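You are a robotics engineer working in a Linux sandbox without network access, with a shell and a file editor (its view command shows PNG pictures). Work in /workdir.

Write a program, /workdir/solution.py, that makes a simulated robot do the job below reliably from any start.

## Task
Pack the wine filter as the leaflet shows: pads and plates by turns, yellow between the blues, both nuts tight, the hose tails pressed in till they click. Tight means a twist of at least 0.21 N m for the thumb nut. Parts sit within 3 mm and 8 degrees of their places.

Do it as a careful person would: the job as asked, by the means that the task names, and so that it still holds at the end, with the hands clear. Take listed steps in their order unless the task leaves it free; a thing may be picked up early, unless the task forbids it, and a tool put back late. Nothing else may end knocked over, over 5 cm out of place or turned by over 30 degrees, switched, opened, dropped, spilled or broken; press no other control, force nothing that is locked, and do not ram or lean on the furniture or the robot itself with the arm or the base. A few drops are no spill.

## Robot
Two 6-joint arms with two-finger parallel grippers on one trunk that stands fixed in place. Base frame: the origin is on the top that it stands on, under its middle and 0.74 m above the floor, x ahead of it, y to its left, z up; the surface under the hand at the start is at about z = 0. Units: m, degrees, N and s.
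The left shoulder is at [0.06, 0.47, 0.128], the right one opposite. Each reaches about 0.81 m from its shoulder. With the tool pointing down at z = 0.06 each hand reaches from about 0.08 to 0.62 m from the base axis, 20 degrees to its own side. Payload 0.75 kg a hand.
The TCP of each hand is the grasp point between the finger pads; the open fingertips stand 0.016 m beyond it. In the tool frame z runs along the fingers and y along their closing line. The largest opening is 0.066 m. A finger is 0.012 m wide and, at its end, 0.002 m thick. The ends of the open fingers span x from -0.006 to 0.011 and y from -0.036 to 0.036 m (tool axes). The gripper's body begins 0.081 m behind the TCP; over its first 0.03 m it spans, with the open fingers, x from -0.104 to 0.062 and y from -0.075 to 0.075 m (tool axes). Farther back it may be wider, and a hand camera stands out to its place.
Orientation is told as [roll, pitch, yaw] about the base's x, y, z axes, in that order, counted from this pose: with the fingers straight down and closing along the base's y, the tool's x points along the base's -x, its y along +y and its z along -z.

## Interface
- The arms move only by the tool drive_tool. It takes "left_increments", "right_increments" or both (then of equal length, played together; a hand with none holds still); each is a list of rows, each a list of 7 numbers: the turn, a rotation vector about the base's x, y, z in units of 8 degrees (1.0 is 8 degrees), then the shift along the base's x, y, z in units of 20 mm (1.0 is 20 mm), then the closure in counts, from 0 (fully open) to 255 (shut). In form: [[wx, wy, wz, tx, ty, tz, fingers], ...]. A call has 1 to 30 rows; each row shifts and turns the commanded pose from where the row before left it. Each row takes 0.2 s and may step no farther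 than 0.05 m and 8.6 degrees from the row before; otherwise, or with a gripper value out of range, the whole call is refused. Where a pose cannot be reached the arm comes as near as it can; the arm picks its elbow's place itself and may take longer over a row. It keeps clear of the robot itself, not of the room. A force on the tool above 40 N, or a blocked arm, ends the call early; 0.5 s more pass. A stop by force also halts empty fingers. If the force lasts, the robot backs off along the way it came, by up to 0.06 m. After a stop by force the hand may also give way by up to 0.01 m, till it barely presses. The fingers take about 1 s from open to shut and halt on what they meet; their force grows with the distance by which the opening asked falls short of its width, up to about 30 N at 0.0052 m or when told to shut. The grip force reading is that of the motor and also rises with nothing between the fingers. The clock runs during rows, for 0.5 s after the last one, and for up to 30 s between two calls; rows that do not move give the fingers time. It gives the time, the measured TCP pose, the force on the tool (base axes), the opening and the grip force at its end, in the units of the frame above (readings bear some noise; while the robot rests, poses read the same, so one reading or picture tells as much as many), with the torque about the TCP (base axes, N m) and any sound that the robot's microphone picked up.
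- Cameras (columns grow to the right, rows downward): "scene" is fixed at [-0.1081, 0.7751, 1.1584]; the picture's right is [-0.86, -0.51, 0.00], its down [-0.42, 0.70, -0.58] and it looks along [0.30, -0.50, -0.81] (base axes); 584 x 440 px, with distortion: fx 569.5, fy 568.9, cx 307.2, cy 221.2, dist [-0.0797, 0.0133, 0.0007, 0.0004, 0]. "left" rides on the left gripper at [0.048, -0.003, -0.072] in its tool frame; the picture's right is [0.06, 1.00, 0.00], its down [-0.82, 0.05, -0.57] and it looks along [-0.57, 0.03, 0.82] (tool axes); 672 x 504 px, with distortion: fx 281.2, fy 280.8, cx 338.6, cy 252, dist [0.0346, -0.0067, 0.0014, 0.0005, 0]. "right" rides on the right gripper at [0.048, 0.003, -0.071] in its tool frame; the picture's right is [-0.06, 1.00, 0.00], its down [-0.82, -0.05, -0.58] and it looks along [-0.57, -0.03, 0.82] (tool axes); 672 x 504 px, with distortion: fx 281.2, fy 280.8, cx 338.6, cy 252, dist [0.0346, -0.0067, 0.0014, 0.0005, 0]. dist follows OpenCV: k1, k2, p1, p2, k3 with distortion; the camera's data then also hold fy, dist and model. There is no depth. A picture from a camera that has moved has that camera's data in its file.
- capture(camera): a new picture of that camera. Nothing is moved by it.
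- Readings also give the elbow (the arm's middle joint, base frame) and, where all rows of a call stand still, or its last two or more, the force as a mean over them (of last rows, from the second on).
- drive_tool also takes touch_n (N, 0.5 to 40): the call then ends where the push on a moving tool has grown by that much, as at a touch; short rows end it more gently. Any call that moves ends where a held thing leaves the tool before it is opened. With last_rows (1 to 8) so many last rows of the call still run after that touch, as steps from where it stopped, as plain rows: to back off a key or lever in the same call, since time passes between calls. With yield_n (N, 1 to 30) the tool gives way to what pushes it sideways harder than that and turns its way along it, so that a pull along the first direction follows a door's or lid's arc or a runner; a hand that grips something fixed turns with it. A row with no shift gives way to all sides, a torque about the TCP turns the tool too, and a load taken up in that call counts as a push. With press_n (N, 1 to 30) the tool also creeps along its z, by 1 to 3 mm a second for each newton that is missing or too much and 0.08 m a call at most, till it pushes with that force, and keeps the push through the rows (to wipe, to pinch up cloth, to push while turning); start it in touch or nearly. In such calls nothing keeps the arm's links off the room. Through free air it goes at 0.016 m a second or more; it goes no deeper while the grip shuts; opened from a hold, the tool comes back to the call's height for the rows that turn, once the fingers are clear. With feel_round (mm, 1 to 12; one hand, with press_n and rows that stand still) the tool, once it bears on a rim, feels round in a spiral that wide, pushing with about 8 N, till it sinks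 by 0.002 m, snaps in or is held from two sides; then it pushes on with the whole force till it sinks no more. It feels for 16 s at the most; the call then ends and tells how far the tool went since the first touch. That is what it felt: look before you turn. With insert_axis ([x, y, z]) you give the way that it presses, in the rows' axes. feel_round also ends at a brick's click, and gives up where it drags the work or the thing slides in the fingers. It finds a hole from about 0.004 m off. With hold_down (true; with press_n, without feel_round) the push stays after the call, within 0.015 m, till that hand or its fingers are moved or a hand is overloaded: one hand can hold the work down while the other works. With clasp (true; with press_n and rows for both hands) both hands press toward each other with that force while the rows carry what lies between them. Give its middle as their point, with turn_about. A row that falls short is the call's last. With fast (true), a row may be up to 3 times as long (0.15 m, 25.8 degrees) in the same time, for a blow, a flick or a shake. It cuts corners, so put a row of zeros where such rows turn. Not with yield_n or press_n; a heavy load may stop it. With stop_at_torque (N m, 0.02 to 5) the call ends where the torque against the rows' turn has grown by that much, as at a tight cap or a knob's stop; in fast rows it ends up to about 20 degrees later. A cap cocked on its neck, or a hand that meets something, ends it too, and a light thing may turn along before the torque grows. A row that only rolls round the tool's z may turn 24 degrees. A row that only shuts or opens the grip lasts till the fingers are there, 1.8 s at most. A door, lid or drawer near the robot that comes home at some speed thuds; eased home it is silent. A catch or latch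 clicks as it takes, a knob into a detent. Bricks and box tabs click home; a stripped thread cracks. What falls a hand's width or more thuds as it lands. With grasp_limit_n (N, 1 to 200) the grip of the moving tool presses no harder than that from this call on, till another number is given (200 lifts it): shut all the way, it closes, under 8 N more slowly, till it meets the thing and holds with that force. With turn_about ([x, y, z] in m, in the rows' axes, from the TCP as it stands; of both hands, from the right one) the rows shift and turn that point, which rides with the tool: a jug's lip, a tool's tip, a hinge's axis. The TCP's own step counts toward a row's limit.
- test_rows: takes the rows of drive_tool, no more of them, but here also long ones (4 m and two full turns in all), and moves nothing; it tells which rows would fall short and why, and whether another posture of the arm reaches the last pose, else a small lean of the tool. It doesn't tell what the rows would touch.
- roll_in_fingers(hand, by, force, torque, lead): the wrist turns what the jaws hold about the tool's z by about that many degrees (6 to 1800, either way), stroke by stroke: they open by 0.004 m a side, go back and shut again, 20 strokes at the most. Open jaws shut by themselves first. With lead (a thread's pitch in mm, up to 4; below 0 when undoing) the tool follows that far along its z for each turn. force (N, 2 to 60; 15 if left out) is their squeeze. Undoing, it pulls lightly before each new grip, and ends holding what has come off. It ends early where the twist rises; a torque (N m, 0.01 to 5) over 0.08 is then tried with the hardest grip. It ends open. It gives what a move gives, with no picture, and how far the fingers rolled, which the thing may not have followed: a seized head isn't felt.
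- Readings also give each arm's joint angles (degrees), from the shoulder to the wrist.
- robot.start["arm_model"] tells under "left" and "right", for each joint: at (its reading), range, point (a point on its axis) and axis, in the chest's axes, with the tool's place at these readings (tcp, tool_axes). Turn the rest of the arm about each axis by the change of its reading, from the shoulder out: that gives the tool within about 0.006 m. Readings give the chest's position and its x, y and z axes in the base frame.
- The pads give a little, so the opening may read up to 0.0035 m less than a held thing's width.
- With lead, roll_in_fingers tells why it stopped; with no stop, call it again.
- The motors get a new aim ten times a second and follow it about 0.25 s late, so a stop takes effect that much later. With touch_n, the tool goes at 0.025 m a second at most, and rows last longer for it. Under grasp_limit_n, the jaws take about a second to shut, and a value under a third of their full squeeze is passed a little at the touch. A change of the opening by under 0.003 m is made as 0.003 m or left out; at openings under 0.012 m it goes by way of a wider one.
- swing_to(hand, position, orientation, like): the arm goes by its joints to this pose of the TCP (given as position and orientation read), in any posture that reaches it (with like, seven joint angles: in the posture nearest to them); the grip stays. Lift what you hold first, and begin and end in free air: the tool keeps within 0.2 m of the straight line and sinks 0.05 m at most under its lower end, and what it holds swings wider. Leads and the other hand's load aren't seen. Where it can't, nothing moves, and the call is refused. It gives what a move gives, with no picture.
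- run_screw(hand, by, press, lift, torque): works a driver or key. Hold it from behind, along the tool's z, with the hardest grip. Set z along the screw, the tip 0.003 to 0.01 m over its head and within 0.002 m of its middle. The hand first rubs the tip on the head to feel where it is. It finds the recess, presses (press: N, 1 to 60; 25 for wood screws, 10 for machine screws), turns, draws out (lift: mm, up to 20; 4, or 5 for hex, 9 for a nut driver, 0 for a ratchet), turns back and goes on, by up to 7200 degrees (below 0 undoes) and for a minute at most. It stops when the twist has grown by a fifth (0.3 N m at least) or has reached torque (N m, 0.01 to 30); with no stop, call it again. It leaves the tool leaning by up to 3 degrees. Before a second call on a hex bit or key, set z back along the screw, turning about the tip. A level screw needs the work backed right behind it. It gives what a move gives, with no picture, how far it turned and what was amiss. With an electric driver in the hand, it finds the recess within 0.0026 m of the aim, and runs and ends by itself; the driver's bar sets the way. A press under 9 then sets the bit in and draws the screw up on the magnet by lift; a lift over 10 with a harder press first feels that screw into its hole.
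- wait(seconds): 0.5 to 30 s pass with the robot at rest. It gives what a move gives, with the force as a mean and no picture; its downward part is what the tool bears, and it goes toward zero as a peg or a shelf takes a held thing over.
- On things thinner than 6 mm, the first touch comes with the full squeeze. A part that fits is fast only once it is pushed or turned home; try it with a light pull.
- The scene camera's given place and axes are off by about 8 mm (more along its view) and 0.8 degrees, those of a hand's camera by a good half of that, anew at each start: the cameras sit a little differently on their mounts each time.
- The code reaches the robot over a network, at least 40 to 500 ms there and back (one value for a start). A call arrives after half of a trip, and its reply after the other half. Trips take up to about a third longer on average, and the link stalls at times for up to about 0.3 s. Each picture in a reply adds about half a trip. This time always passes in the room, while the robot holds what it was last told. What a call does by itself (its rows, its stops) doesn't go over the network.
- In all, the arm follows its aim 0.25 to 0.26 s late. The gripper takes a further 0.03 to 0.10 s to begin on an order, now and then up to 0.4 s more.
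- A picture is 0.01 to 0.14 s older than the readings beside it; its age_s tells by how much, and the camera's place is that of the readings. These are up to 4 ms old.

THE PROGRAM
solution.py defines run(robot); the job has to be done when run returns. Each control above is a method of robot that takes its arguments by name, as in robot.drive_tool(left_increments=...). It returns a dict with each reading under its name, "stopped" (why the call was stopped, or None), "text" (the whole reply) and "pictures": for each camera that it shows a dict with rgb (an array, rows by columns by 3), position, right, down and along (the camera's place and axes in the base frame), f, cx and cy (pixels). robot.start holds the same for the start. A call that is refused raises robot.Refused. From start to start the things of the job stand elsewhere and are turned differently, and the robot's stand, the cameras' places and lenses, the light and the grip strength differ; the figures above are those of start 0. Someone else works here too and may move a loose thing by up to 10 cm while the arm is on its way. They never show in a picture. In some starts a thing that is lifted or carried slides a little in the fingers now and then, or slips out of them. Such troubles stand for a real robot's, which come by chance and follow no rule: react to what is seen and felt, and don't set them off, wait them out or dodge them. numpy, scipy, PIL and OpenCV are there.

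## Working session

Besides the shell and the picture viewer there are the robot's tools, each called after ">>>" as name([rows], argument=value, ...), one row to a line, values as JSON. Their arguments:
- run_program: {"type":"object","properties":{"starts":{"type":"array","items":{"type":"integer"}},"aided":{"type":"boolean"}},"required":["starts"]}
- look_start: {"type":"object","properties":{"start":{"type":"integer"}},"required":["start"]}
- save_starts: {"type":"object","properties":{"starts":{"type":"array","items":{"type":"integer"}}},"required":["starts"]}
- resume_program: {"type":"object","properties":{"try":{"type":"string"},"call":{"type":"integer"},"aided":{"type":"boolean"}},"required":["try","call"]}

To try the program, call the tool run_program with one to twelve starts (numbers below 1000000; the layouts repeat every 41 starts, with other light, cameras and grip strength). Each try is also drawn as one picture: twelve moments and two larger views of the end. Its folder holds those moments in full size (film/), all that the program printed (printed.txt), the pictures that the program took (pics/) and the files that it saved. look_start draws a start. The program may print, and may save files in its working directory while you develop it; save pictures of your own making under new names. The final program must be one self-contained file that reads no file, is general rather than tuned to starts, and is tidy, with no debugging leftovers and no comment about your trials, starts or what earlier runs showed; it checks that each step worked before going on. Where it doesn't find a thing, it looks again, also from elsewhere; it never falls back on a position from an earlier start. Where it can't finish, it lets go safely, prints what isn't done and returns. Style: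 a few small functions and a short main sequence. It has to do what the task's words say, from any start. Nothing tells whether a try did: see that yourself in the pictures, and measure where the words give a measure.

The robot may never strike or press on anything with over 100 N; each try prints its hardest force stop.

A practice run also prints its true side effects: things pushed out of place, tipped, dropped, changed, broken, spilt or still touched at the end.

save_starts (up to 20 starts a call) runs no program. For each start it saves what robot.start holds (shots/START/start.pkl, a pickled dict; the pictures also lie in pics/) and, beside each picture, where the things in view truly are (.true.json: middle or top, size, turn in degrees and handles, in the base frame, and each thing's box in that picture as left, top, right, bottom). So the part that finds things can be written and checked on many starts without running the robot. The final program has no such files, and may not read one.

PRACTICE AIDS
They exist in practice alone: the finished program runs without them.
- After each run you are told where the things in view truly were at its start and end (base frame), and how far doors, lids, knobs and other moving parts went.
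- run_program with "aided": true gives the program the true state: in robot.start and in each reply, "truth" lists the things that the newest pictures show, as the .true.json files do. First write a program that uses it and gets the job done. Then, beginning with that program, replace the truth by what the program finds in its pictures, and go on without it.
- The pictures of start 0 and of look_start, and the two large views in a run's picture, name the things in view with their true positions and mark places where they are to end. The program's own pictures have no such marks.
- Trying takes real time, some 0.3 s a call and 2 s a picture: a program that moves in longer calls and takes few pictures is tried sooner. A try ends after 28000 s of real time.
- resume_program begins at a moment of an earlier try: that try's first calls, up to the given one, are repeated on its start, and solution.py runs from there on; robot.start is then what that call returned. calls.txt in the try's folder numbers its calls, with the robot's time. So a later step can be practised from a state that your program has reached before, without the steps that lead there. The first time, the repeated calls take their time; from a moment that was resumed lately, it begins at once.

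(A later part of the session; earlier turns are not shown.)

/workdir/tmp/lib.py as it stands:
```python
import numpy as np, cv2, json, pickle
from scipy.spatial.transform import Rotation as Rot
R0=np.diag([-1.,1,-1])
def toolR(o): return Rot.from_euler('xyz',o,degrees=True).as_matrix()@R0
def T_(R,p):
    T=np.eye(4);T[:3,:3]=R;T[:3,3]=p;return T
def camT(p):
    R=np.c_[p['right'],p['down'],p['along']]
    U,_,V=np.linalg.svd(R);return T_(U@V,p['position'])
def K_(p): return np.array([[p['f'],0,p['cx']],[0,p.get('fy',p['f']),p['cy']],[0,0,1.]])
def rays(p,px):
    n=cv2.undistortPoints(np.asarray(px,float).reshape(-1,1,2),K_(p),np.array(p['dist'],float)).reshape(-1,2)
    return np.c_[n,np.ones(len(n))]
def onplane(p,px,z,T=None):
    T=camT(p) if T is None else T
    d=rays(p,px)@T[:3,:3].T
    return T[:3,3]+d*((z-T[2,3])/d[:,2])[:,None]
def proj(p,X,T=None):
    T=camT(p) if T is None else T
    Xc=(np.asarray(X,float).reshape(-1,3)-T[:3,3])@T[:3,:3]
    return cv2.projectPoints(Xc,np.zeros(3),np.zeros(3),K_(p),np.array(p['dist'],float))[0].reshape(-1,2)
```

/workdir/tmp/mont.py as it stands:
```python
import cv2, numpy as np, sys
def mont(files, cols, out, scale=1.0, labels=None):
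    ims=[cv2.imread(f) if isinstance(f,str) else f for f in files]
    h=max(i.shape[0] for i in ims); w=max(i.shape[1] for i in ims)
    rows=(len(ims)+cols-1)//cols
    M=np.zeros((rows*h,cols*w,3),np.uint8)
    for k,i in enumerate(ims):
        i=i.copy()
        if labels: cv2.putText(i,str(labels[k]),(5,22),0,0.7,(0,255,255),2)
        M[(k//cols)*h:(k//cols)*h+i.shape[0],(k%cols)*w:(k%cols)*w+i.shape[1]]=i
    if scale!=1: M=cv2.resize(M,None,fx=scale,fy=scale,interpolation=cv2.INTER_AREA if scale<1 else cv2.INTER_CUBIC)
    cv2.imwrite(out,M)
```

>>> run_program(starts=[0], aided=true)

```text
start 0: the program ran to its end; ended at 37 s after 52 calls; force stops 0; side effects: none; picture: runs/004_start0/film.png
truly, at the start (base frame, m): filter pad middle [0.311, 0.392, 0.018], turned -110.0 degrees; blue filter plate middle [0.196, -0.267, 0.02], turned -83.0 degrees; filter pad middle [0.393, 0.363, 0.018], turned -110.0 degrees; yellow filter plate middle [0.369, -0.247, 0.02], turned -83.0 degrees; filter pad middle [0.474, 0.333, 0.018], turned -110.0 degrees; blue filter plate middle [0.282, -0.257, 0.02], turned -83.0 degrees; filter pad middle [0.556, 0.304, 0.018], turned -110.0 degrees; pressure plate middle [0.455, -0.236, 0.028], turned -83.0 degrees; thick washer middle [0.204, 0.088, 0.018], turned -75.0 degrees; thick washer middle [0.243, -0.059, 0.018], turned -75.0 degrees; thumb nut middle [0.189, 0.144, 0.016], turned -75.0 degrees; hose tail middle [0.217, 0.038, 0.033], turned -75.0 degrees; thumb nut middle [0.275, -0.123, 0.016], turned 164.0 degrees; hose tail middle [0.229, -0.009, 0.033], turned -75.0 degrees; fittings block middle [0.223, 0.015, 0.01], turned -75.0 degrees; plate rest middle [0.325, -0.252,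 0.008], turned -83.0 degrees
truly, at the end (base frame, m): filter pad middle [0.311, 0.392, 0.018], turned -110.0 degrees; blue filter plate middle [0.196, -0.267, 0.02], turned -83.0 degrees; filter pad middle [0.393, 0.363, 0.018], turned -110.0 degrees; yellow filter plate middle [0.369, -0.247, 0.02], turned -83.0 degrees; filter pad middle [0.474, 0.333, 0.018], turned -110.0 degrees; blue filter plate middle [0.282, -0.257, 0.02], turned -83.0 degrees; filter pad middle [0.556, 0.304, 0.018], turned -110.0 degrees; pressure plate middle [0.455, -0.236, 0.028], turned -83.0 degrees; thick washer middle [0.204, 0.088, 0.018], turned -75.0 degrees; thick washer middle [0.243, -0.059, 0.018], turned -75.0 degrees; thumb nut middle [0.189, 0.144, 0.016], turned -75.0 degrees; hose tail middle [0.217, 0.038, 0.033], turned -75.0 degrees; thumb nut middle [0.275, -0.123, 0.016], turned 164.0 degrees; hose tail middle [0.229, -0.009, 0.033], turned -75.0 degrees; plate rest middle [0.325, -0.252, 0.008], turned -83.0 degrees; pad rest middle [0.433, 0.348, 0.008], turned -110.0 degrees
177] [1.3, 1.2, 90.1] [10.8, 17.7, 2.6] 10.3
--- cap5 ['right'] None
--- go6 [] None
right aim [0.33, -0.05, 0.13] [0, 0, 90] got [0.3297, -0.0476, 0.134] [-0.2, -0.5, 90.2] [7.1, 11.9, 1.4] 11.5
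--- cap6 ['right'] None
--- go7 [] None
right aim [0.33, -0.09, 0.11] [0, 0, 90] got [0.3282, -0.0901, 0.1124] [0.0, -0.1, 89.9] [6.0, 9.9, -0.5] 12.5
--- cap7 ['right'] None
--- go8 [] None
right aim [0.33, -0.12, 0.12] [30, 0, 90] got [0.3304, -0.1239, 0.1282] [29.0, -0.9, 89.3] [-7.4, -7.0, -1.4] 14.0
--- cap8 ['right'] None
--- go9 [] None
right aim [0.33, -0.12, 0.16] [0, 0, 90] got [0.3299, -0.1161, 0.1527] [1.5, 0.5, 90.6] [6.7, 8.4, 1.5] 15.4
--- cap9 ['right'] None
--- go10 [] None
right aim [0.23, 0.0, 0.14] [0, 0, 90] got [0.2293, -0.0021, 0.1466] [-1.0, -0.1, 90.1] [-3.6, -10.8, -2.3] 17.2
--- cap10 ['right'] None
--- go11 [] None
right aim [0.23, 0.0, 0.1] [0, 0, 90] got [0.2295, 0.0013, 0.1039] [-0.5, -0.3, 89.9] [1.2, 3.1, 3.6] 18.4
--- cap11 ['right'] None
--- go12 [] None
right aim [0.25, -0.09, 0.09] [0, 0, 90] got [0.2505, -0.091, 0.0804] [0.3, 0.9, 89.6] [4.3, 8.7, -1.1] 19.8
--- cap12 ['right'] None
--- go13 [] None
right aim [0.25, -0.09, 0.14] [0, 0, 60] got [0.251, -0.092, 0.1355] [-0.6, 0.7, 60.4] [0.4, 0.0, -4.4] 21.2
--- cap13 ['right'] None
--- go14 [] None
right aim [0.45, -0.24, 0.14] [0, 0, 90] got [0.448, -0.238, 0.1515] [1.1, -1.6, 89.2] [-9.4, -5.4, -2.8] 23.7
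--- cap14 ['right'] None
--- go15 [] None
right aim [0.45, -0.24, 0.08] [0, 0, 90] got [0.4539, -0.2401, 0.0828] [-0.2, -0.6, 90.1] [2.0, 1.6, 2.7] 24.9
--- cap15 ['right'] None
--- go16 [] None
right aim [0.37, -0.25, 0.14] [0, 0, 90] got [0.3704, -0.248, 0.1321] [0.4, 0.3, 90.6] [7.3, 4.7, -0.4] 26.3
--- cap16 ['right'] None
--- go17 [] None
right aim [0.37, -0.25, 0.14] [0, 0, 0] got [0.3655, -0.253, 0.1383] [-2.3, 1.4, 0.3] [0.2, 0.8, -4.0] 29.4
--- cap17 ['right'] None
--- g0 [] None
0 0.066 0.1 [0.3655, -0.253, 0.1383] 30.2
--- capg0 ['right'] None
--- g30 [] None
30 0.0581 0.1 [0.3656, -0.2531, 0.1385] 31.2
--- capg30 ['right'] None
--- g60 [] None
60 0.0499 0.0 [0.3657, -0.2532, 0.1387] 32.4
--- capg60 ['right'] None
--- g100 [] None
100 0.04 0.0 [0.3655, -0.2529, 0.1387] 33.4
--- capg100 ['right'] None
--- g150 [] None
150 0.0271 0.0 [0.3656, -0.2533, 0.1389] 34.4
--- capg150 ['right'] None
--- g200 [] None
200 0.0141 0.0 [0.3657, -0.2535, 0.1391] 35.5
--- capg200 ['right'] None
--- g255 [] None
255 0.0 23.4 [0.3658, -0.2536, 0.1391] 36.5
--- capg255 ['right'] None
```

```bash
cd /workdir; ls runs/004_start0 runs/004_start0/pics | head -80; head -70 runs/004_start0/printed.txt; head -20 runs/004_start0/calls.txt
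```

```text
runs/004_start0:
calls.txt
film
film.png
log.pkl
pics
printed.txt
solution.py

runs/004_start0/pics:
000_left.json
000_left.png
000_right.json
000_right.png
000_scene.json
000_scene.png
002_scene.json
002_scene.png
004_right.json
004_right.png
006_right.json
006_right.png
008_right.json
008_right.png
010_right.json
010_right.png
013_right.json
013_right.png
015_right.json
015_right.png
017_right.json
017_right.png
019_right.json
019_right.png
022_right.json
022_right.png
024_right.json
024_right.png
026_right.json
026_right.png
028_right.json
028_right.png
031_right.json
031_right.png
033_right.json
033_right.png
035_right.json
035_right.png
038_right.json
038_right.png
040_right.json
040_right.png
042_right.json
042_right.png
045_right.json
045_right.png
047_right.json
047_right.png
049_right.json
049_right.png
051_right.json
051_right.png
053_right.json
053_right.png
056_right.json
056_right.png
058_right.json
058_right.png
---  [] None
left aim [0.3, 0.35, 0.25] [0, 0, 0] got [0.3027, 0.3485, 0.2516] [-0.2, 0.3, 0.1] [5.4, -3.7, 4.3] 2.0
time_s: 2.0
left_position: [0.3027, 0.3485, 0.2516]
left_orientation: [-0.2, 0.3, 0.1]
left_wrist_force: [5.4, -3.7, 4.3]
left_moment: [0.15, 0.19, -0.01]
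left_grip_width: 0.066
left_grip_force: 0.0
left_joint angles: [26.4, -16.3, 0.0, 102.8, 0.3, 93.8, 26.5]
left_elbow: [0.0359, 0.4819, 0.4329]
right_position: [0.3428, -0.0834, 0.2554]
right_orientation: [-0.8, 0.7, 0.2]
right_wrist_force: [-4.2, -5.6, -3.9]
right_moment: [0.11, -0.17, -0.04]
right_grip_width: 0.066
right_grip_force: 0.0
right_joint angles: [53.8, 29.1, 0.0, 42.6, 0.1, 109.4, 53.5]
right_elbow: [0.1771, -0.31, 0.361]
left joints allow a turn about the tool's z of: [200.0, -140.0]
chest position: [0.0, 0.0, 0.1282]
chest axes: [[1.0, 0.0, 0.0], [0.0, 1.0, 0.0], [0.0, 0.0, 1.0]]
--- scene ['scene'] None
taken dict_keys(['stopped', 'text', 'taken', 'truth', 'pictures'])
--- go0 [] None
right aim [0.33, 0.0, 0.2] [0, 0, 0] got [0.3274, -0.0008, 0.2017] [0.0, -0.2, 0.3] [-5.0, -8.3, -2.9] 3.4
--- cap0 ['right'] None
--- go1 [] None
right aim [0.33, 0.0, 0.2] [0, 0, 0] got [0.328, 0.0003, 0.1996] [-0.1, -0.2, 0.2] [-3.7, -6.6, -1.2] 4.2
--- cap1 ['right'] None
--- go2 [] None
right aim [0.33, 0.0, 0.2] [0, 0, 0] got [0.3307, -0.0008, 0.1996] [0.2, 0.2, -0.1] [-2.6, -3.0, -0.4] 5.1
--- cap2 ['right'] None
--- go3 [] None
right aim [0.33, 0.02, 0.14] [0, 0, 0] got [0.3329, 0.0197, 0.131] [-0.7, 0.6, -0.3] [7.8, 15.3, 3.1] 6.3
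--- cap3 ['right'] None
--- go4 [] None
right aim [0.33, 0.02, 0.16] [0, 0, 90] got [0.3293, 0.019, 0.1602] [1.6, 0.2, 66.9] [-1.6, -4.1, -0.4] 8.9
--- cap4 ['right'] None
--- go5 [] None
right aim [0.33, 0.02, 0.13] [0, 0, 90] got [0.3322, 0.018, 0.1177] [1.3, 1.2, 90.1] [10.8, 17.7, 2.6] 10.3
--- cap5 ['right'] None
--- go6 [] None
right aim [0.33, -0.05, 0.13] [0, 0, 90] got [0.3297, -0.0476, 0.134] [-0.2, -0.5, 90.2] [7.1, 11.9, 1.4] 11.5
--- cap6 ['right'] None
--- go7 [] None
right aim [0.33, -0.09, 0.11] [0, 0, 90] got [0.3282, -0.0901, 0.1124] [0.0, -0.1, 89.9] [6.0, 9.9, -0.5] 12.5
--- cap7 ['right'] None
--- go8 [] None
right aim [0.33, -0.12, 0.12] [30, 0, 90] got [0.3304, -0.1239, 0.1282] [29.0, -0.9, 89.3] [-7.4, -7.0, -1.4] 14.0
--- cap8 ['right'] None
--- go9 [] None
right aim [0.33, -0.12, 0.16] [0, 0, 90] got [0.3299, -0.1161, 0.1527] [1.5, 0.5, 90.6] [6.7, 8.4, 1.5] 15.4
--- cap9 ['right'] None
--- go10 [] None
right aim [0.23, 0.0, 0.14] [0, 0, 90] got [0.2293, -0.0021, 0.1466] [-1.0, -0.1, 90.1] [-3.6, -10.8, -2.3] 17.2
--- cap10 ['right'] None
--- go11 [] None
right aim [0.23, 0.0, 0.1] [0, 0, 90] got [0.2295, 0.0013, 0.1039] [-0.5, -0.3, 89.9] [1.2, 3.1, 3.6] 18.4
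--- cap11 ['right'] None
--- go12 [] None
right aim [0.25, -0.09, 0.09] [0, 0, 90] got [0.2505, -0.091, 0.0804] [0.3, 0.9, 89.6] [4.3, 8.7, -1.1] 19.8
--- cap12 ['right'] None
--- go13 [] None
right aim [0.25, -0.09, 0.14] [0, 0, 60] got [0.251, -0.092, 0.1355] [-0.6, 0.7, 60.4] [0.4, 0.0, -4.4] 21.2
--- cap13 ['right'] None
--- go14 [] None
right aim [0.45, -0.24, 0.14] [0, 0, 90] got [0.448, -0.238, 0.1515] [1.1, -1.6, 89.2] [-9.4, -5.4, -2.8] 23.7
--- cap14 ['right'] None
--- go15 [] None
1 2.0 s drive_tool
2 2.0 s capture
3 3.4 s drive_tool
4 3.5 s capture
5 4.2 s drive_tool
6 4.3 s capture
7 5.1 s drive_tool
8 5.1 s capture
9 6.3 s drive_tool
10 6.3 s capture
11 8.9 s drive_tool
12 9.0 s capture
13 10.3 s drive_tool
14 10.3 s capture
15 11.5 s drive_tool
16 11.5 s capture
17 12.5 s drive_tool
18 12.6 s capture
19 14.0 s drive_tool
20 14.0 s capture
```

```bash
cd /workdir; python3 -c "
import sys; sys.path.insert(0,'tmp')
from mont import mont
from lib import *
L=pickle.load(open('runs/004_start0/log.pkl','rb'))
P={t:r['pictures']['right']['rgb'][:,:,::-1] for t,r in L if t.startswith('cap')}
k=['cap2','cap3','cap5','cap6','cap7','cap8']
mont([P[i] for i in k],3,'tmp/m0.png',labels=k)
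k=['cap10','cap11','cap12','cap15','capg100','capg255']
mont([P[i] for i in k],3,'tmp/m1.png',labels=k)
"
```

```text
(no output)
```

View /workdir/tmp/m0.png

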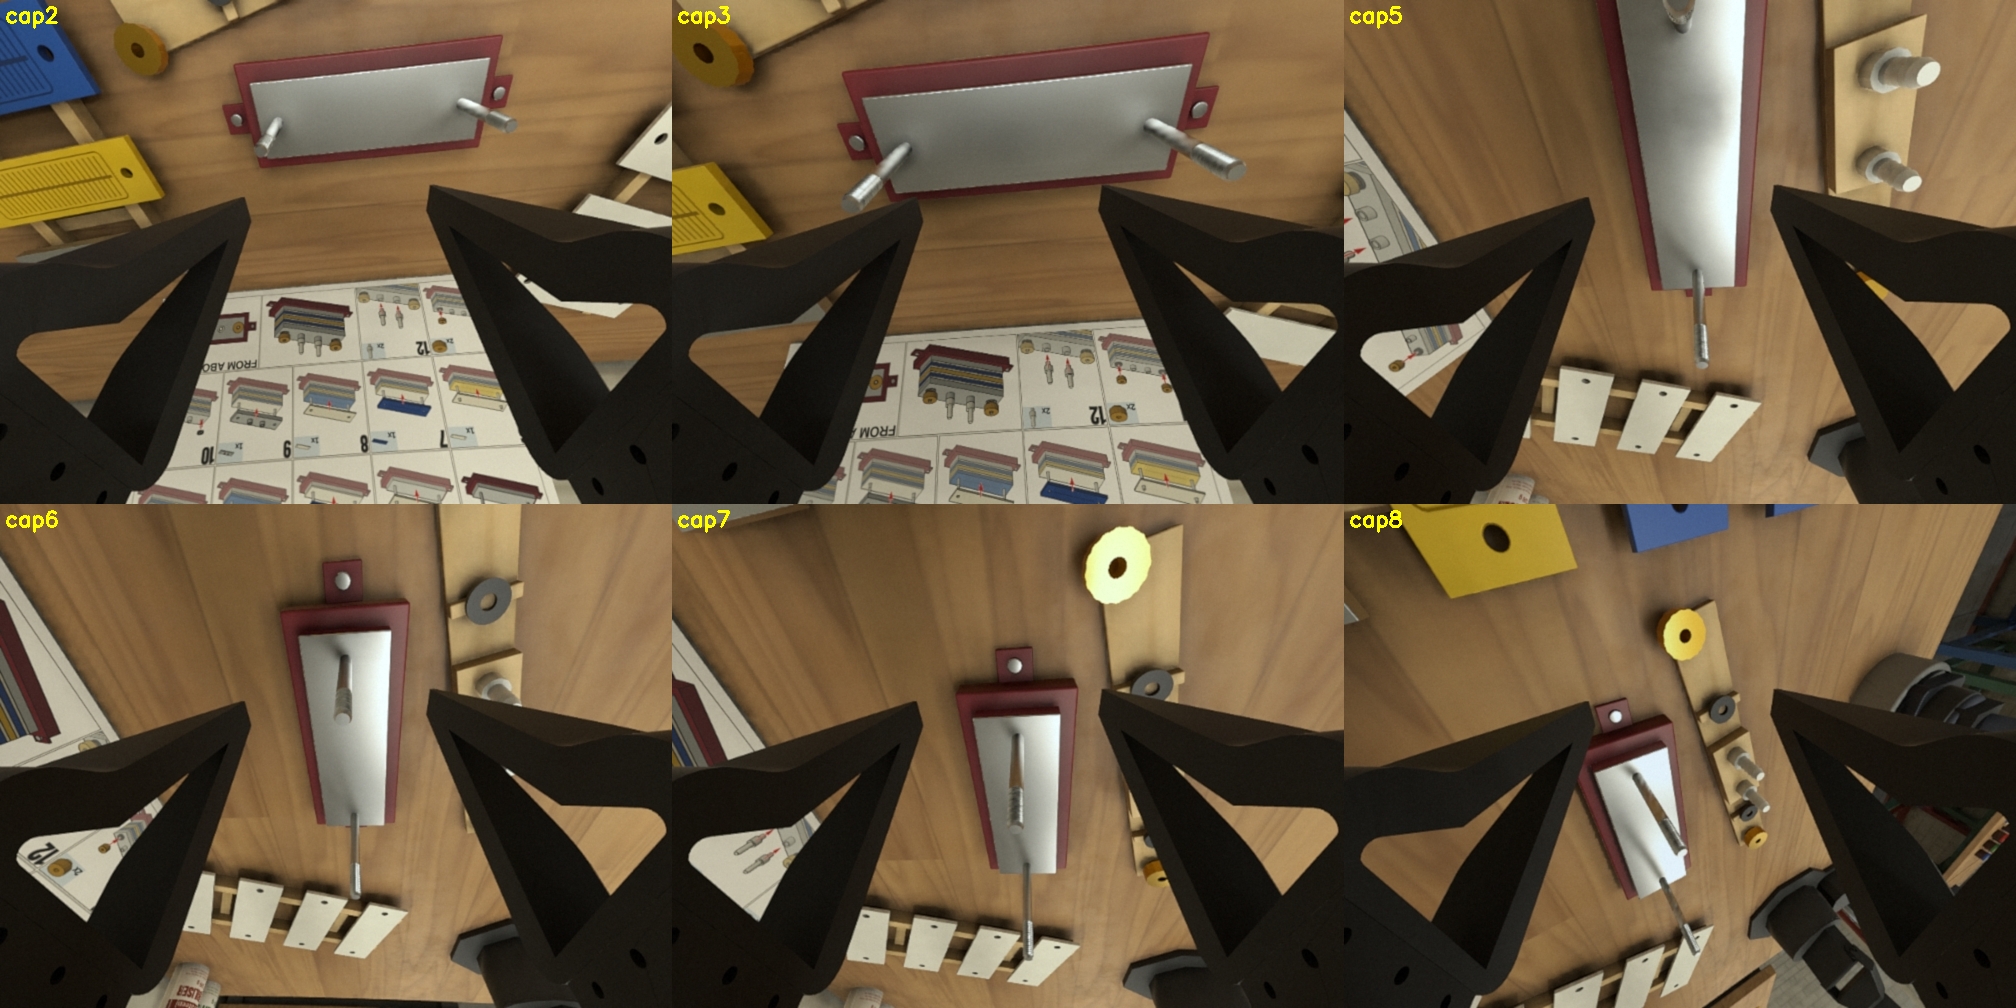

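View /workdir/tmp/m1.png

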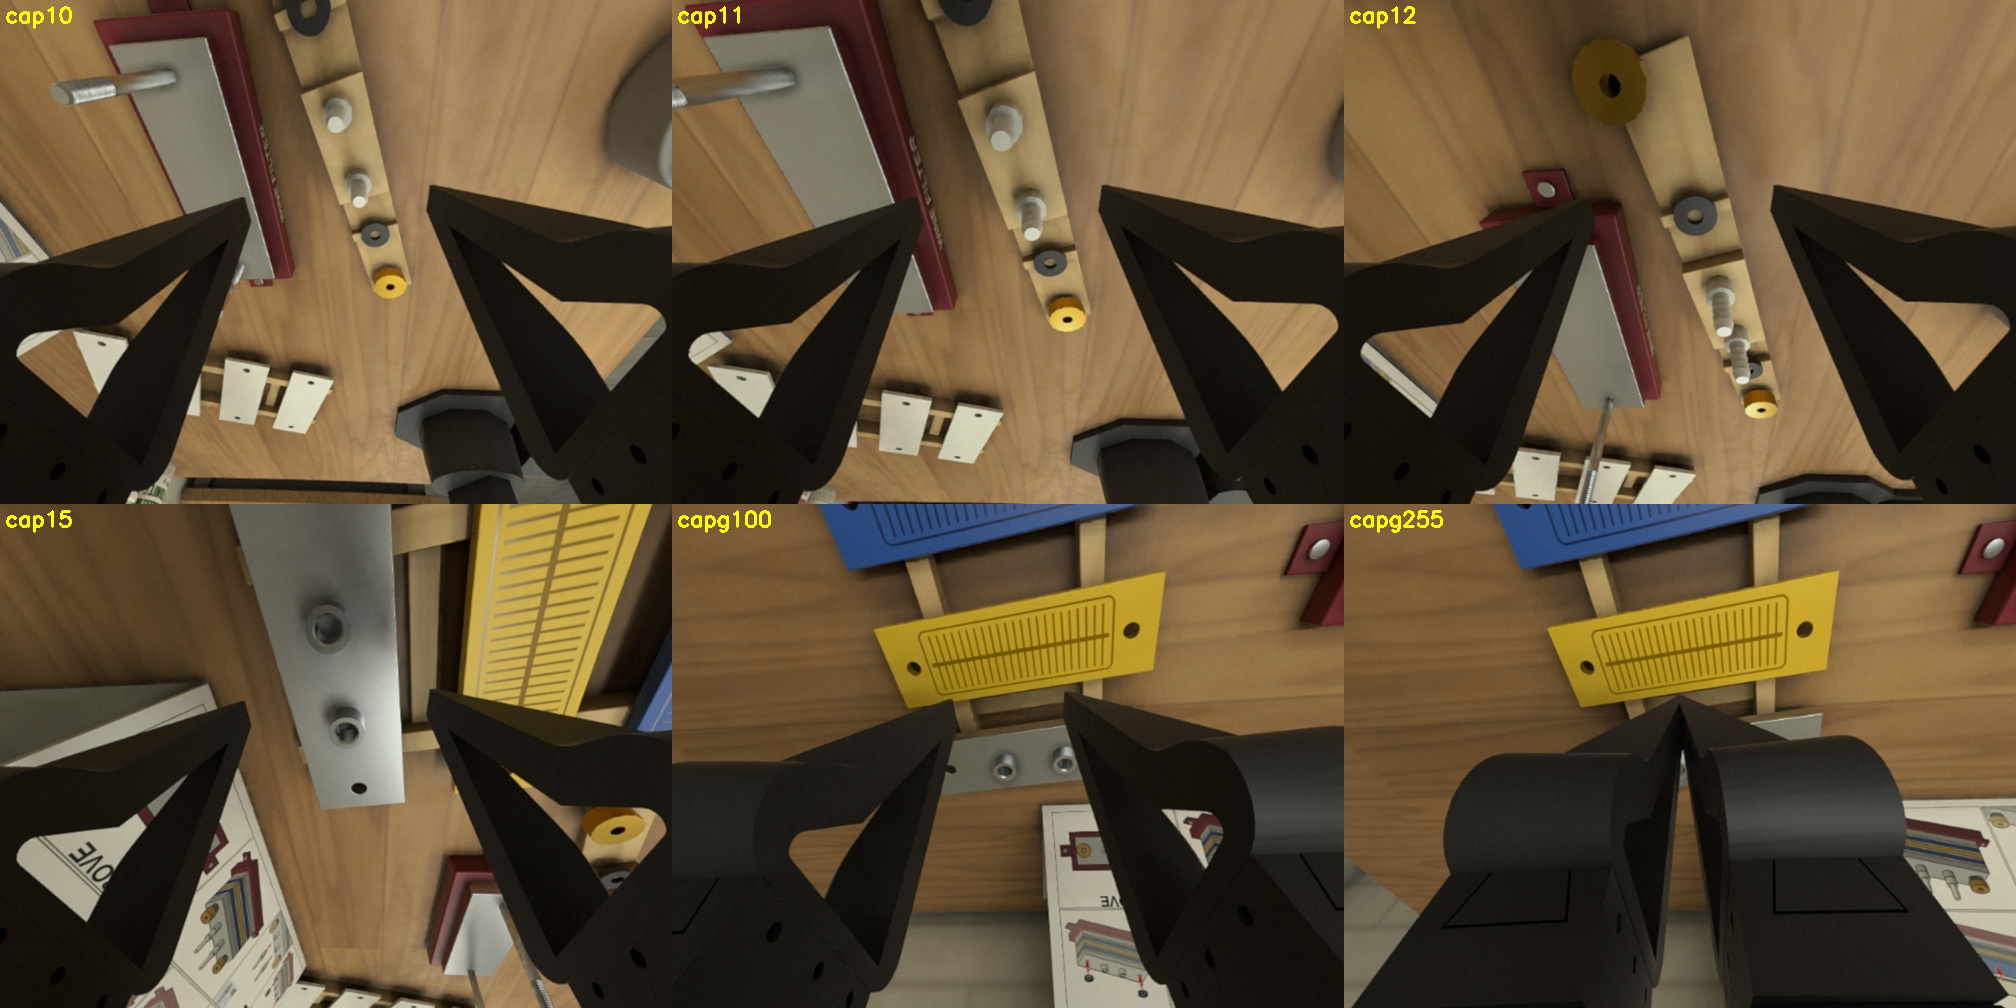

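```bash
cd /workdir; cat >> tmp/mont.py <<'E'
def crop(im,x0,y0,x1,y1,s=4,grid=10):
    c=cv2.resize(np.ascontiguousarray(im[y0:y1,x0:x1]),None,fx=s,fy=s,interpolation=cv2.INTER_CUBIC)
    if grid:
        for x in range((x0+grid-1)//grid*grid,x1,grid):
            X=int((x-x0+.5)*s); cv2.line(c,(X,0),(X,6),(0,255,0),1)
            if x%(2*grid)==0: cv2.putText(c,str(x),(X-12,18),0,0.35,(0,255,0),1)
        for y in range((y0+grid-1)//grid*grid,y1,grid):
            Y=int((y-y0+.5)*s); cv2.line(c,(0,Y),(6,Y),(0,255,0),1)
            if y%(2*grid)==0: cv2.putText(c,str(y),(8,Y+4),0,0.35,(0,255,0),1)
    return c
E
python3 -c "
import sys; sys.path.insert(0,'tmp')
from mont import *
from lib import *
L=pickle.load(open('runs/004_start0/log.pkl','rb'))
P={t:r['pictures']['right']['rgb'][:,:,::-1] for t,r in L if t.startswith('cap')}
a=crop(P['cap3'],150,20,600,220,4)
b=crop(P['cap10'],40,0,490,180,4)
cv2.imwrite('tmp/m0.png',np.vstack([a,b]))
"
```

```text
(no output)
```

View /workdir/tmp/m0.png

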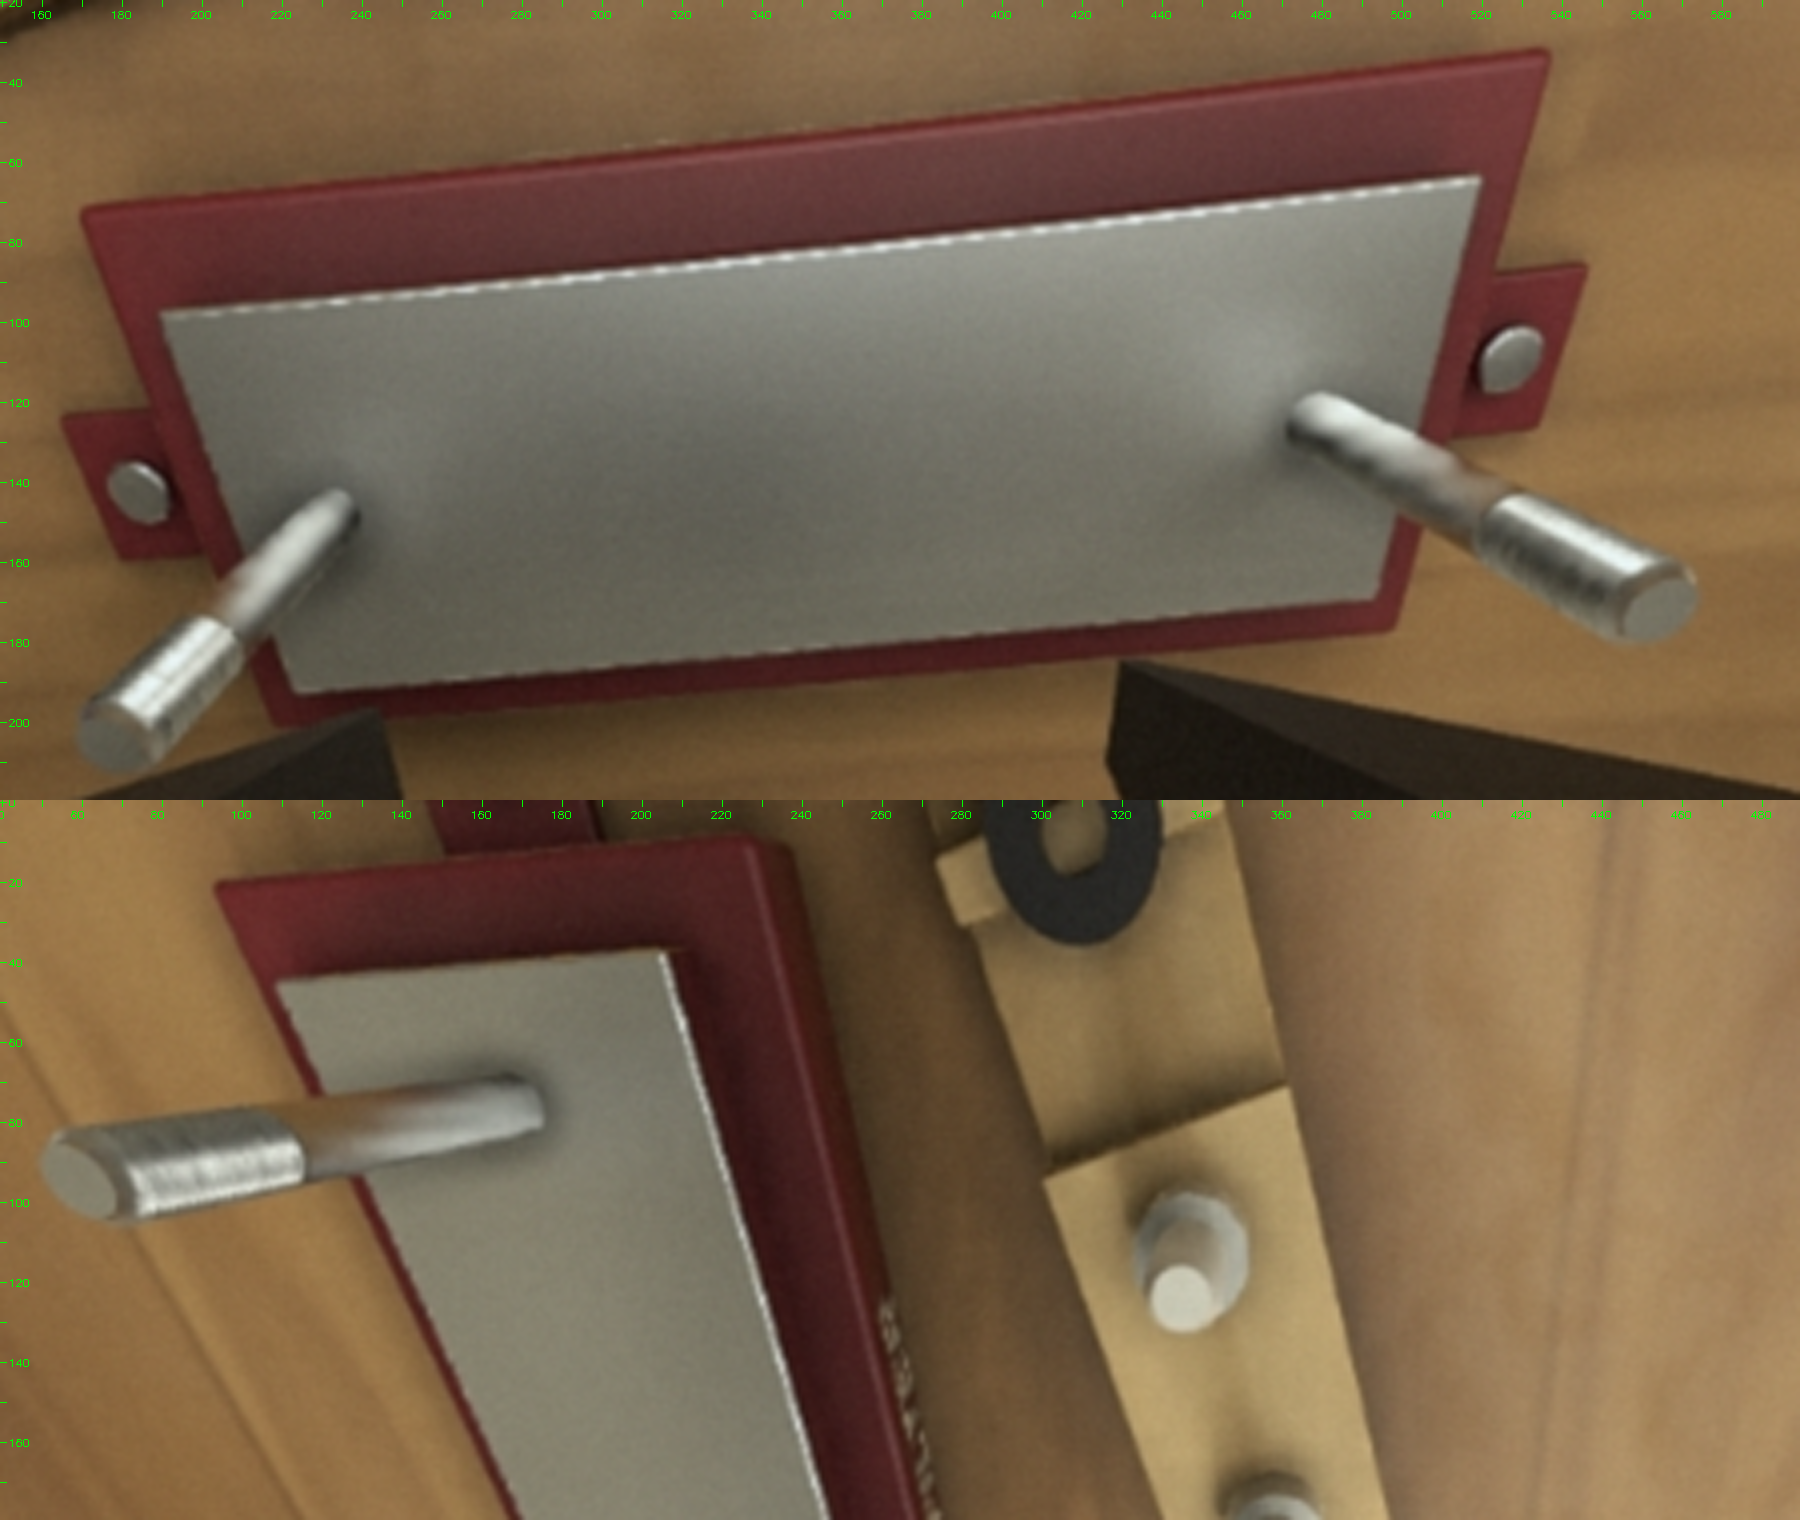

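```bash
cd /workdir; python3 -c "
import sys; sys.path.insert(0,'tmp')
from mont import *
from lib import *
L=pickle.load(open('runs/004_start0/log.pkl','rb'))
P={t:r['pictures']['right']['rgb'][:,:,::-1] for t,r in L if t.startswith('cap')}
a=crop(P['cap6'],270,40,430,410,4)
b=crop(P['cap7'],270,100,430,470,4)
c=crop(P['cap8'],230,110,390,480,4)
cv2.imwrite('tmp/m0.png',np.hstack([a,b,c]))
"
```

```text
(no output)
```

View /workdir/tmp/m0.png

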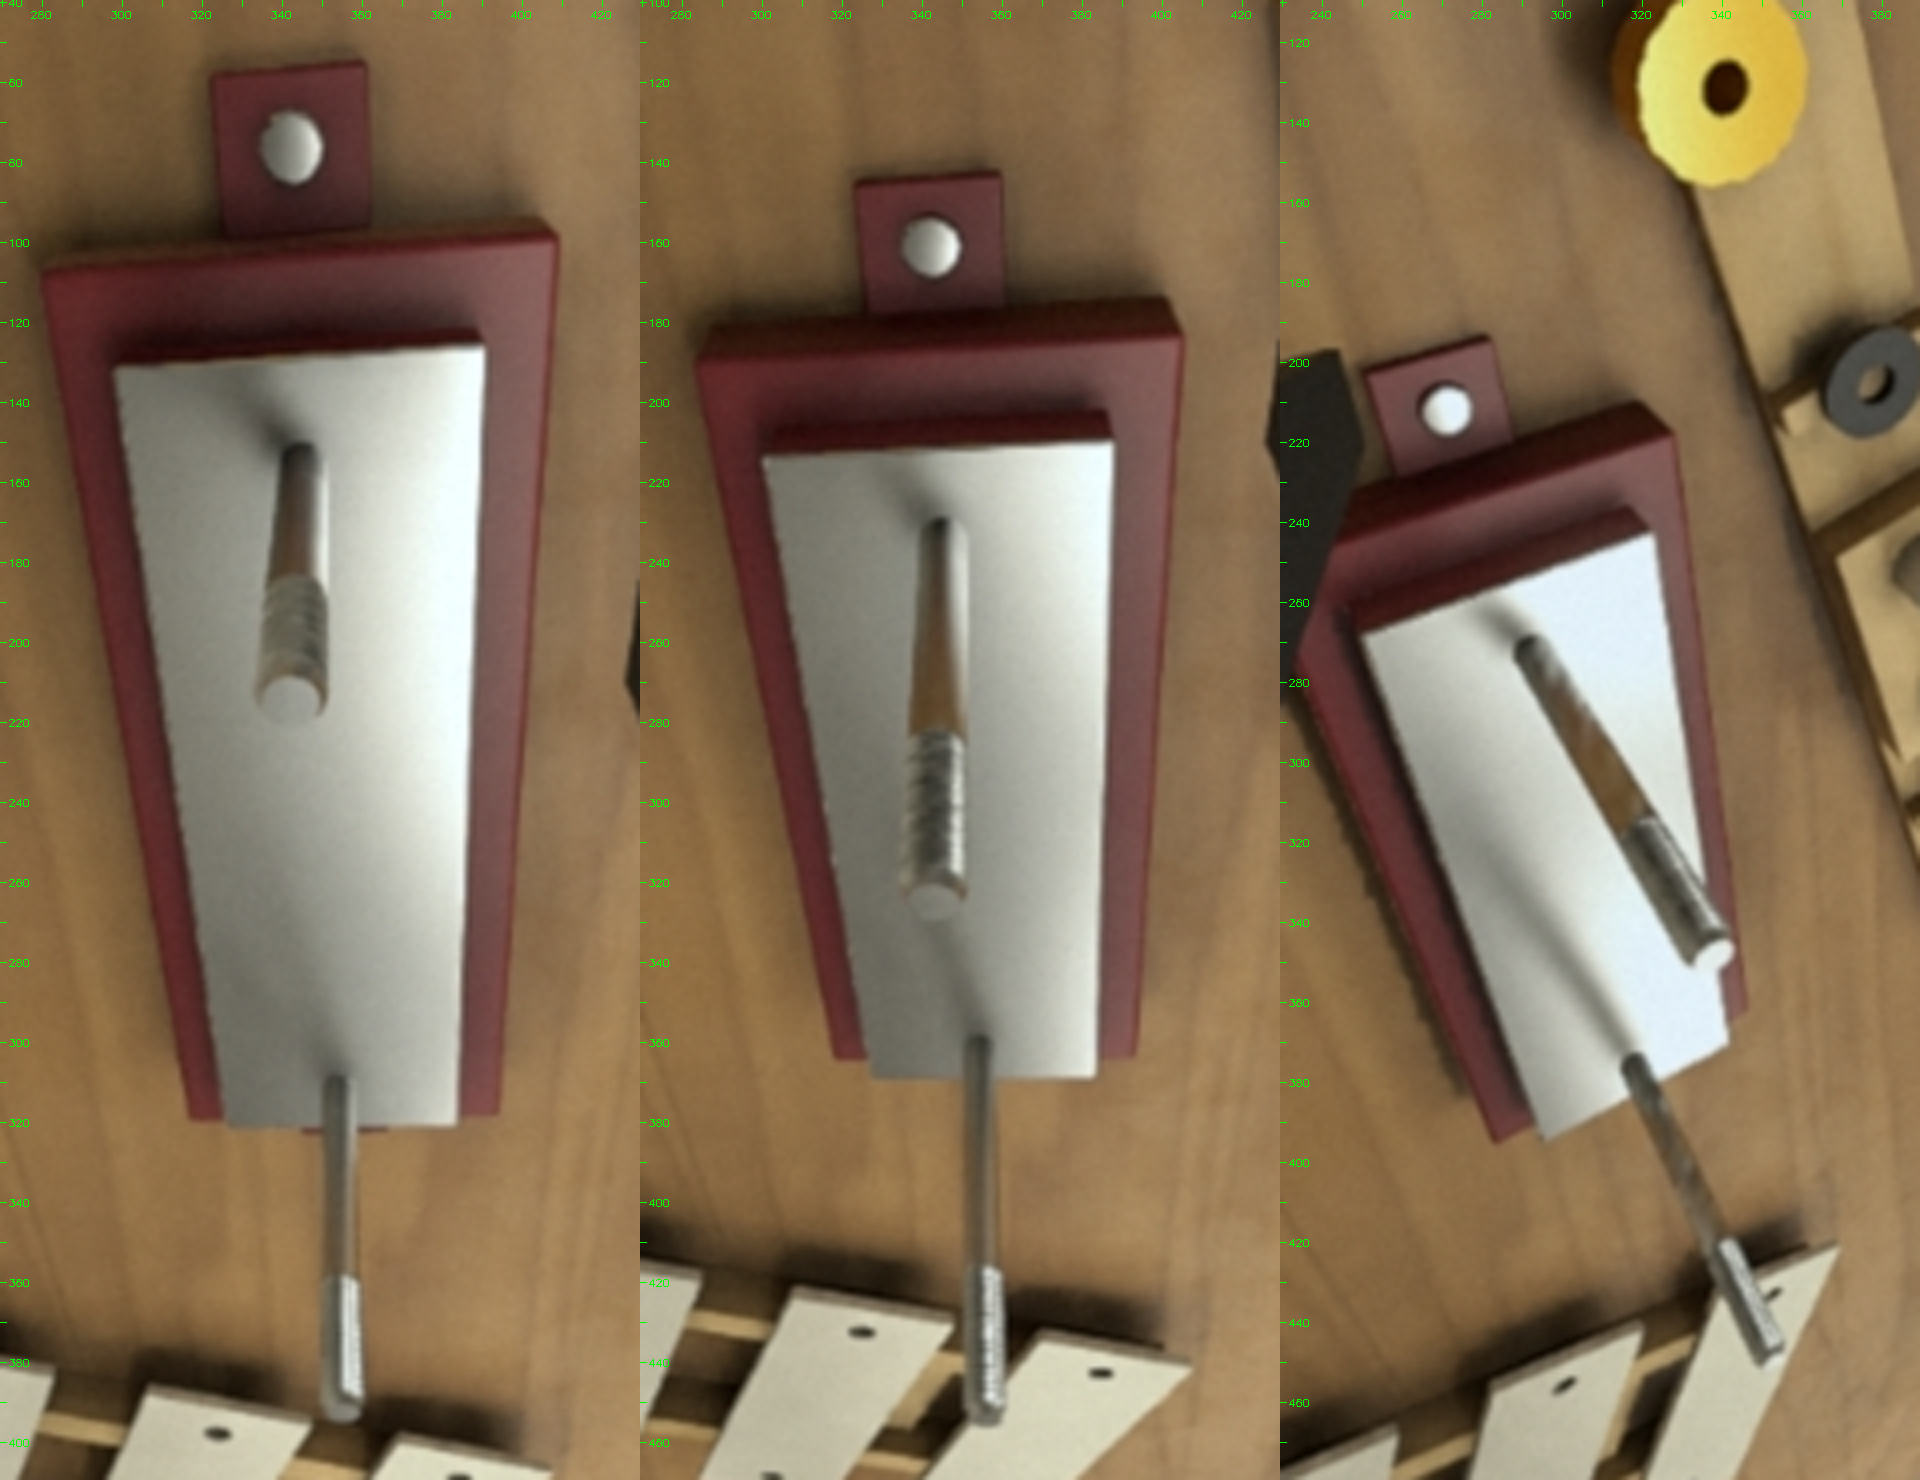

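```bash
cd /workdir; cat > tmp/ba0.py <<'E'
import sys; sys.path.insert(0,'tmp')
from lib import *
from scipy.optimize import least_squares
L=pickle.load(open('runs/004_start0/log.pkl','rb'))
P={t:r['pictures']['right'] for t,r in L if t.startswith('cap')}
def z(x0,y0,X,Y): return (x0+X/4-.5,y0+Y/4-.5)
o={}
f=lambda X,Y:z(150,20,X,Y)
o['cap3']={('s',-1,1):f(160,311),('s',1,1):f(1481,175),('s',1,-1):f(1377,597),('s',-1,-1):f(295,693),('r',-1,1):f(80,207),('r',1,1):f(1552,46),('r',1,-1):f(1396,629),
 ('t',-1,0):f(116,738),('t',1,0):f(1660,607),('h',-1,0):f(137,492),('h',1,0):f(1512,360),('b',-1,1):f(61,414),('b',-1,-1):f(120,560),('b',1,1):f(1588,262),('b',1,-1):f(1538,427)}
f=lambda X,Y:z(270,40,X,Y)
o['cap6']={('s',-1,-1):f(114,367),('s',-1,1):f(485,345),('s',1,-1):f(226,1127),('s',1,1):f(457,1126),('r',-1,-1):f(40,270),('r',-1,1):f(560,232),('r',1,-1):f(189,1120),('r',1,1):f(500,1114),
 ('t',-1,0):f(290,702),('t',1,0):f(343,1412),('h',-1,0):f(292,148),('b',-1,-1):f(210,74),('b',-1,1):f(367,61),('f',-1,1):f(543,216)}
f=lambda X,Y:z(270,100,X-640,Y)
o['cap7']={('s',-1,-1):f(762,458),('s',-1,1):f(1113,441),('s',1,-1):f(871,1078),('s',1,1):f(1096,1077),('r',-1,-1):f(695,360),('r',-1,1):f(1186,334),('r',1,-1):f(834,1059),('r',1,1):f(1136,1057),
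 ('t',-1,0):f(933,902),('t',1,0):f(986,1418),('h',-1,0):f(932,247),('b',-1,-1):f(853,183),('b',-1,1):f(1001,173),('f',-1,1):f(1168,297),('f',-1,-1):f(708,324),('g',-1,1):f(1106,410),('g',-1,-1):f(767,427)}
f=lambda X,Y:z(230,110,X-1280,Y)
o['cap8']={('s',-1,-1):f(1361,636),('s',-1,1):f(1653,533),('s',1,-1):f(1544,1141),('s',1,1):f(1729,1045),('r',-1,1):f(1675,433),('r',1,-1):f(1498,1143),('r',1,1):f(1748,1011),
 ('t',-1,0):f(1714,953),('t',1,0):f(1773,1358),('h',-1,0):f(1446,410),('b',-1,-1):f(1364,372),('b',-1,1):f(1492,338),('f',-1,1):f(1640,401),('g',-1,1):f(1628,507)}
f=lambda X,Y:z(40,0,X,Y-800)
o['cap10']={('s',-1,-1):f(276,983),('s',-1,1):f(668,950),('r',-1,-1):f(214,885),('r',-1,1):f(755,836),('f',-1,1):f(792,848),('t',-1,0):f(80,1182)}
names=['sz','rx','ry','rz','tx','tz','hx','hz','bx','by','bz']
g0=np.array([.028,.098,.038,.02,.07,.1,.11,.006,.122,.012,.003])
def pt(k,g):
    sz,rx,ry,rz,tx,tz,hx,hz,bx,by,bz=g; n,a,b=k
    return {'s':(a*.088,b*.028,sz),'g':(a*.088,b*.028,rz),'r':(a*rx,b*ry,rz),'f':(a*rx,b*ry,0),'t':(a*tx,0,tz),'h':(a*hx,0,hz),'b':(a*bx,b*by,bz)}[n]
O=T_(Rot.from_euler('z',92,degrees=True).as_matrix(),[.322,.028,0])
def cam(k,v): 
    C=camT(P[k]); return T_(Rot.from_rotvec(v[:3]).as_matrix()@C[:3,:3],C[:3,3]+v[3:])
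def res(x):
    r=[]
    for i,k in enumerate(o):
        T=np.linalg.inv(O)@cam(k,x[11+6*i:17+6*i])
        r.append((proj(P[k],[pt(q,x[:11]) for q in o[k]],T)-np.array(list(o[k].values()))).ravel())
    return np.concatenate(r)
s=least_squares(res,np.r_[g0,np.zeros(6*len(o))],x_scale=0.001)
print(dict(zip(names,(s.x[:11]*1000).round(2))),np.sqrt(np.mean(s.fun**2)))
for i,k in enumerate(o): v=s.x[11+6*i:17+6*i]; print(k,np.degrees(v[:3]).round(2),(v[3:]*1000).round(1))
E
python3 tmp/ba0.py
```

```text
{'sz': np.float64(28.63), 'rx': np.float64(99.88), 'ry': np.float64(39.72), 'rz': np.float64(16.0), 'tx': np.float64(71.88), 'tz': np.float64(105.59), 'hx': np.float64(112.85), 'hz': np.float64(5.36), 'bx': np.float64(122.58), 'by': np.float64(11.89), 'bz': np.float64(1.44)} 0.3735608327731457
cap3 [ 1.54 -1.55  0.87] [-7.1 -6.1  2.4]
cap6 [ 0.69 -2.    1.09] [-5.8 -3.9  4.5]
cap7 [ 0.73 -1.95  1.19] [-4.6 -5.6  4.5]
cap8 [-0.22 -2.27  0.39] [-0.4 -6.1  3.2]
cap10 [ 0.95 -1.61  1.09] [-8.3 -4.7  2.6]
```

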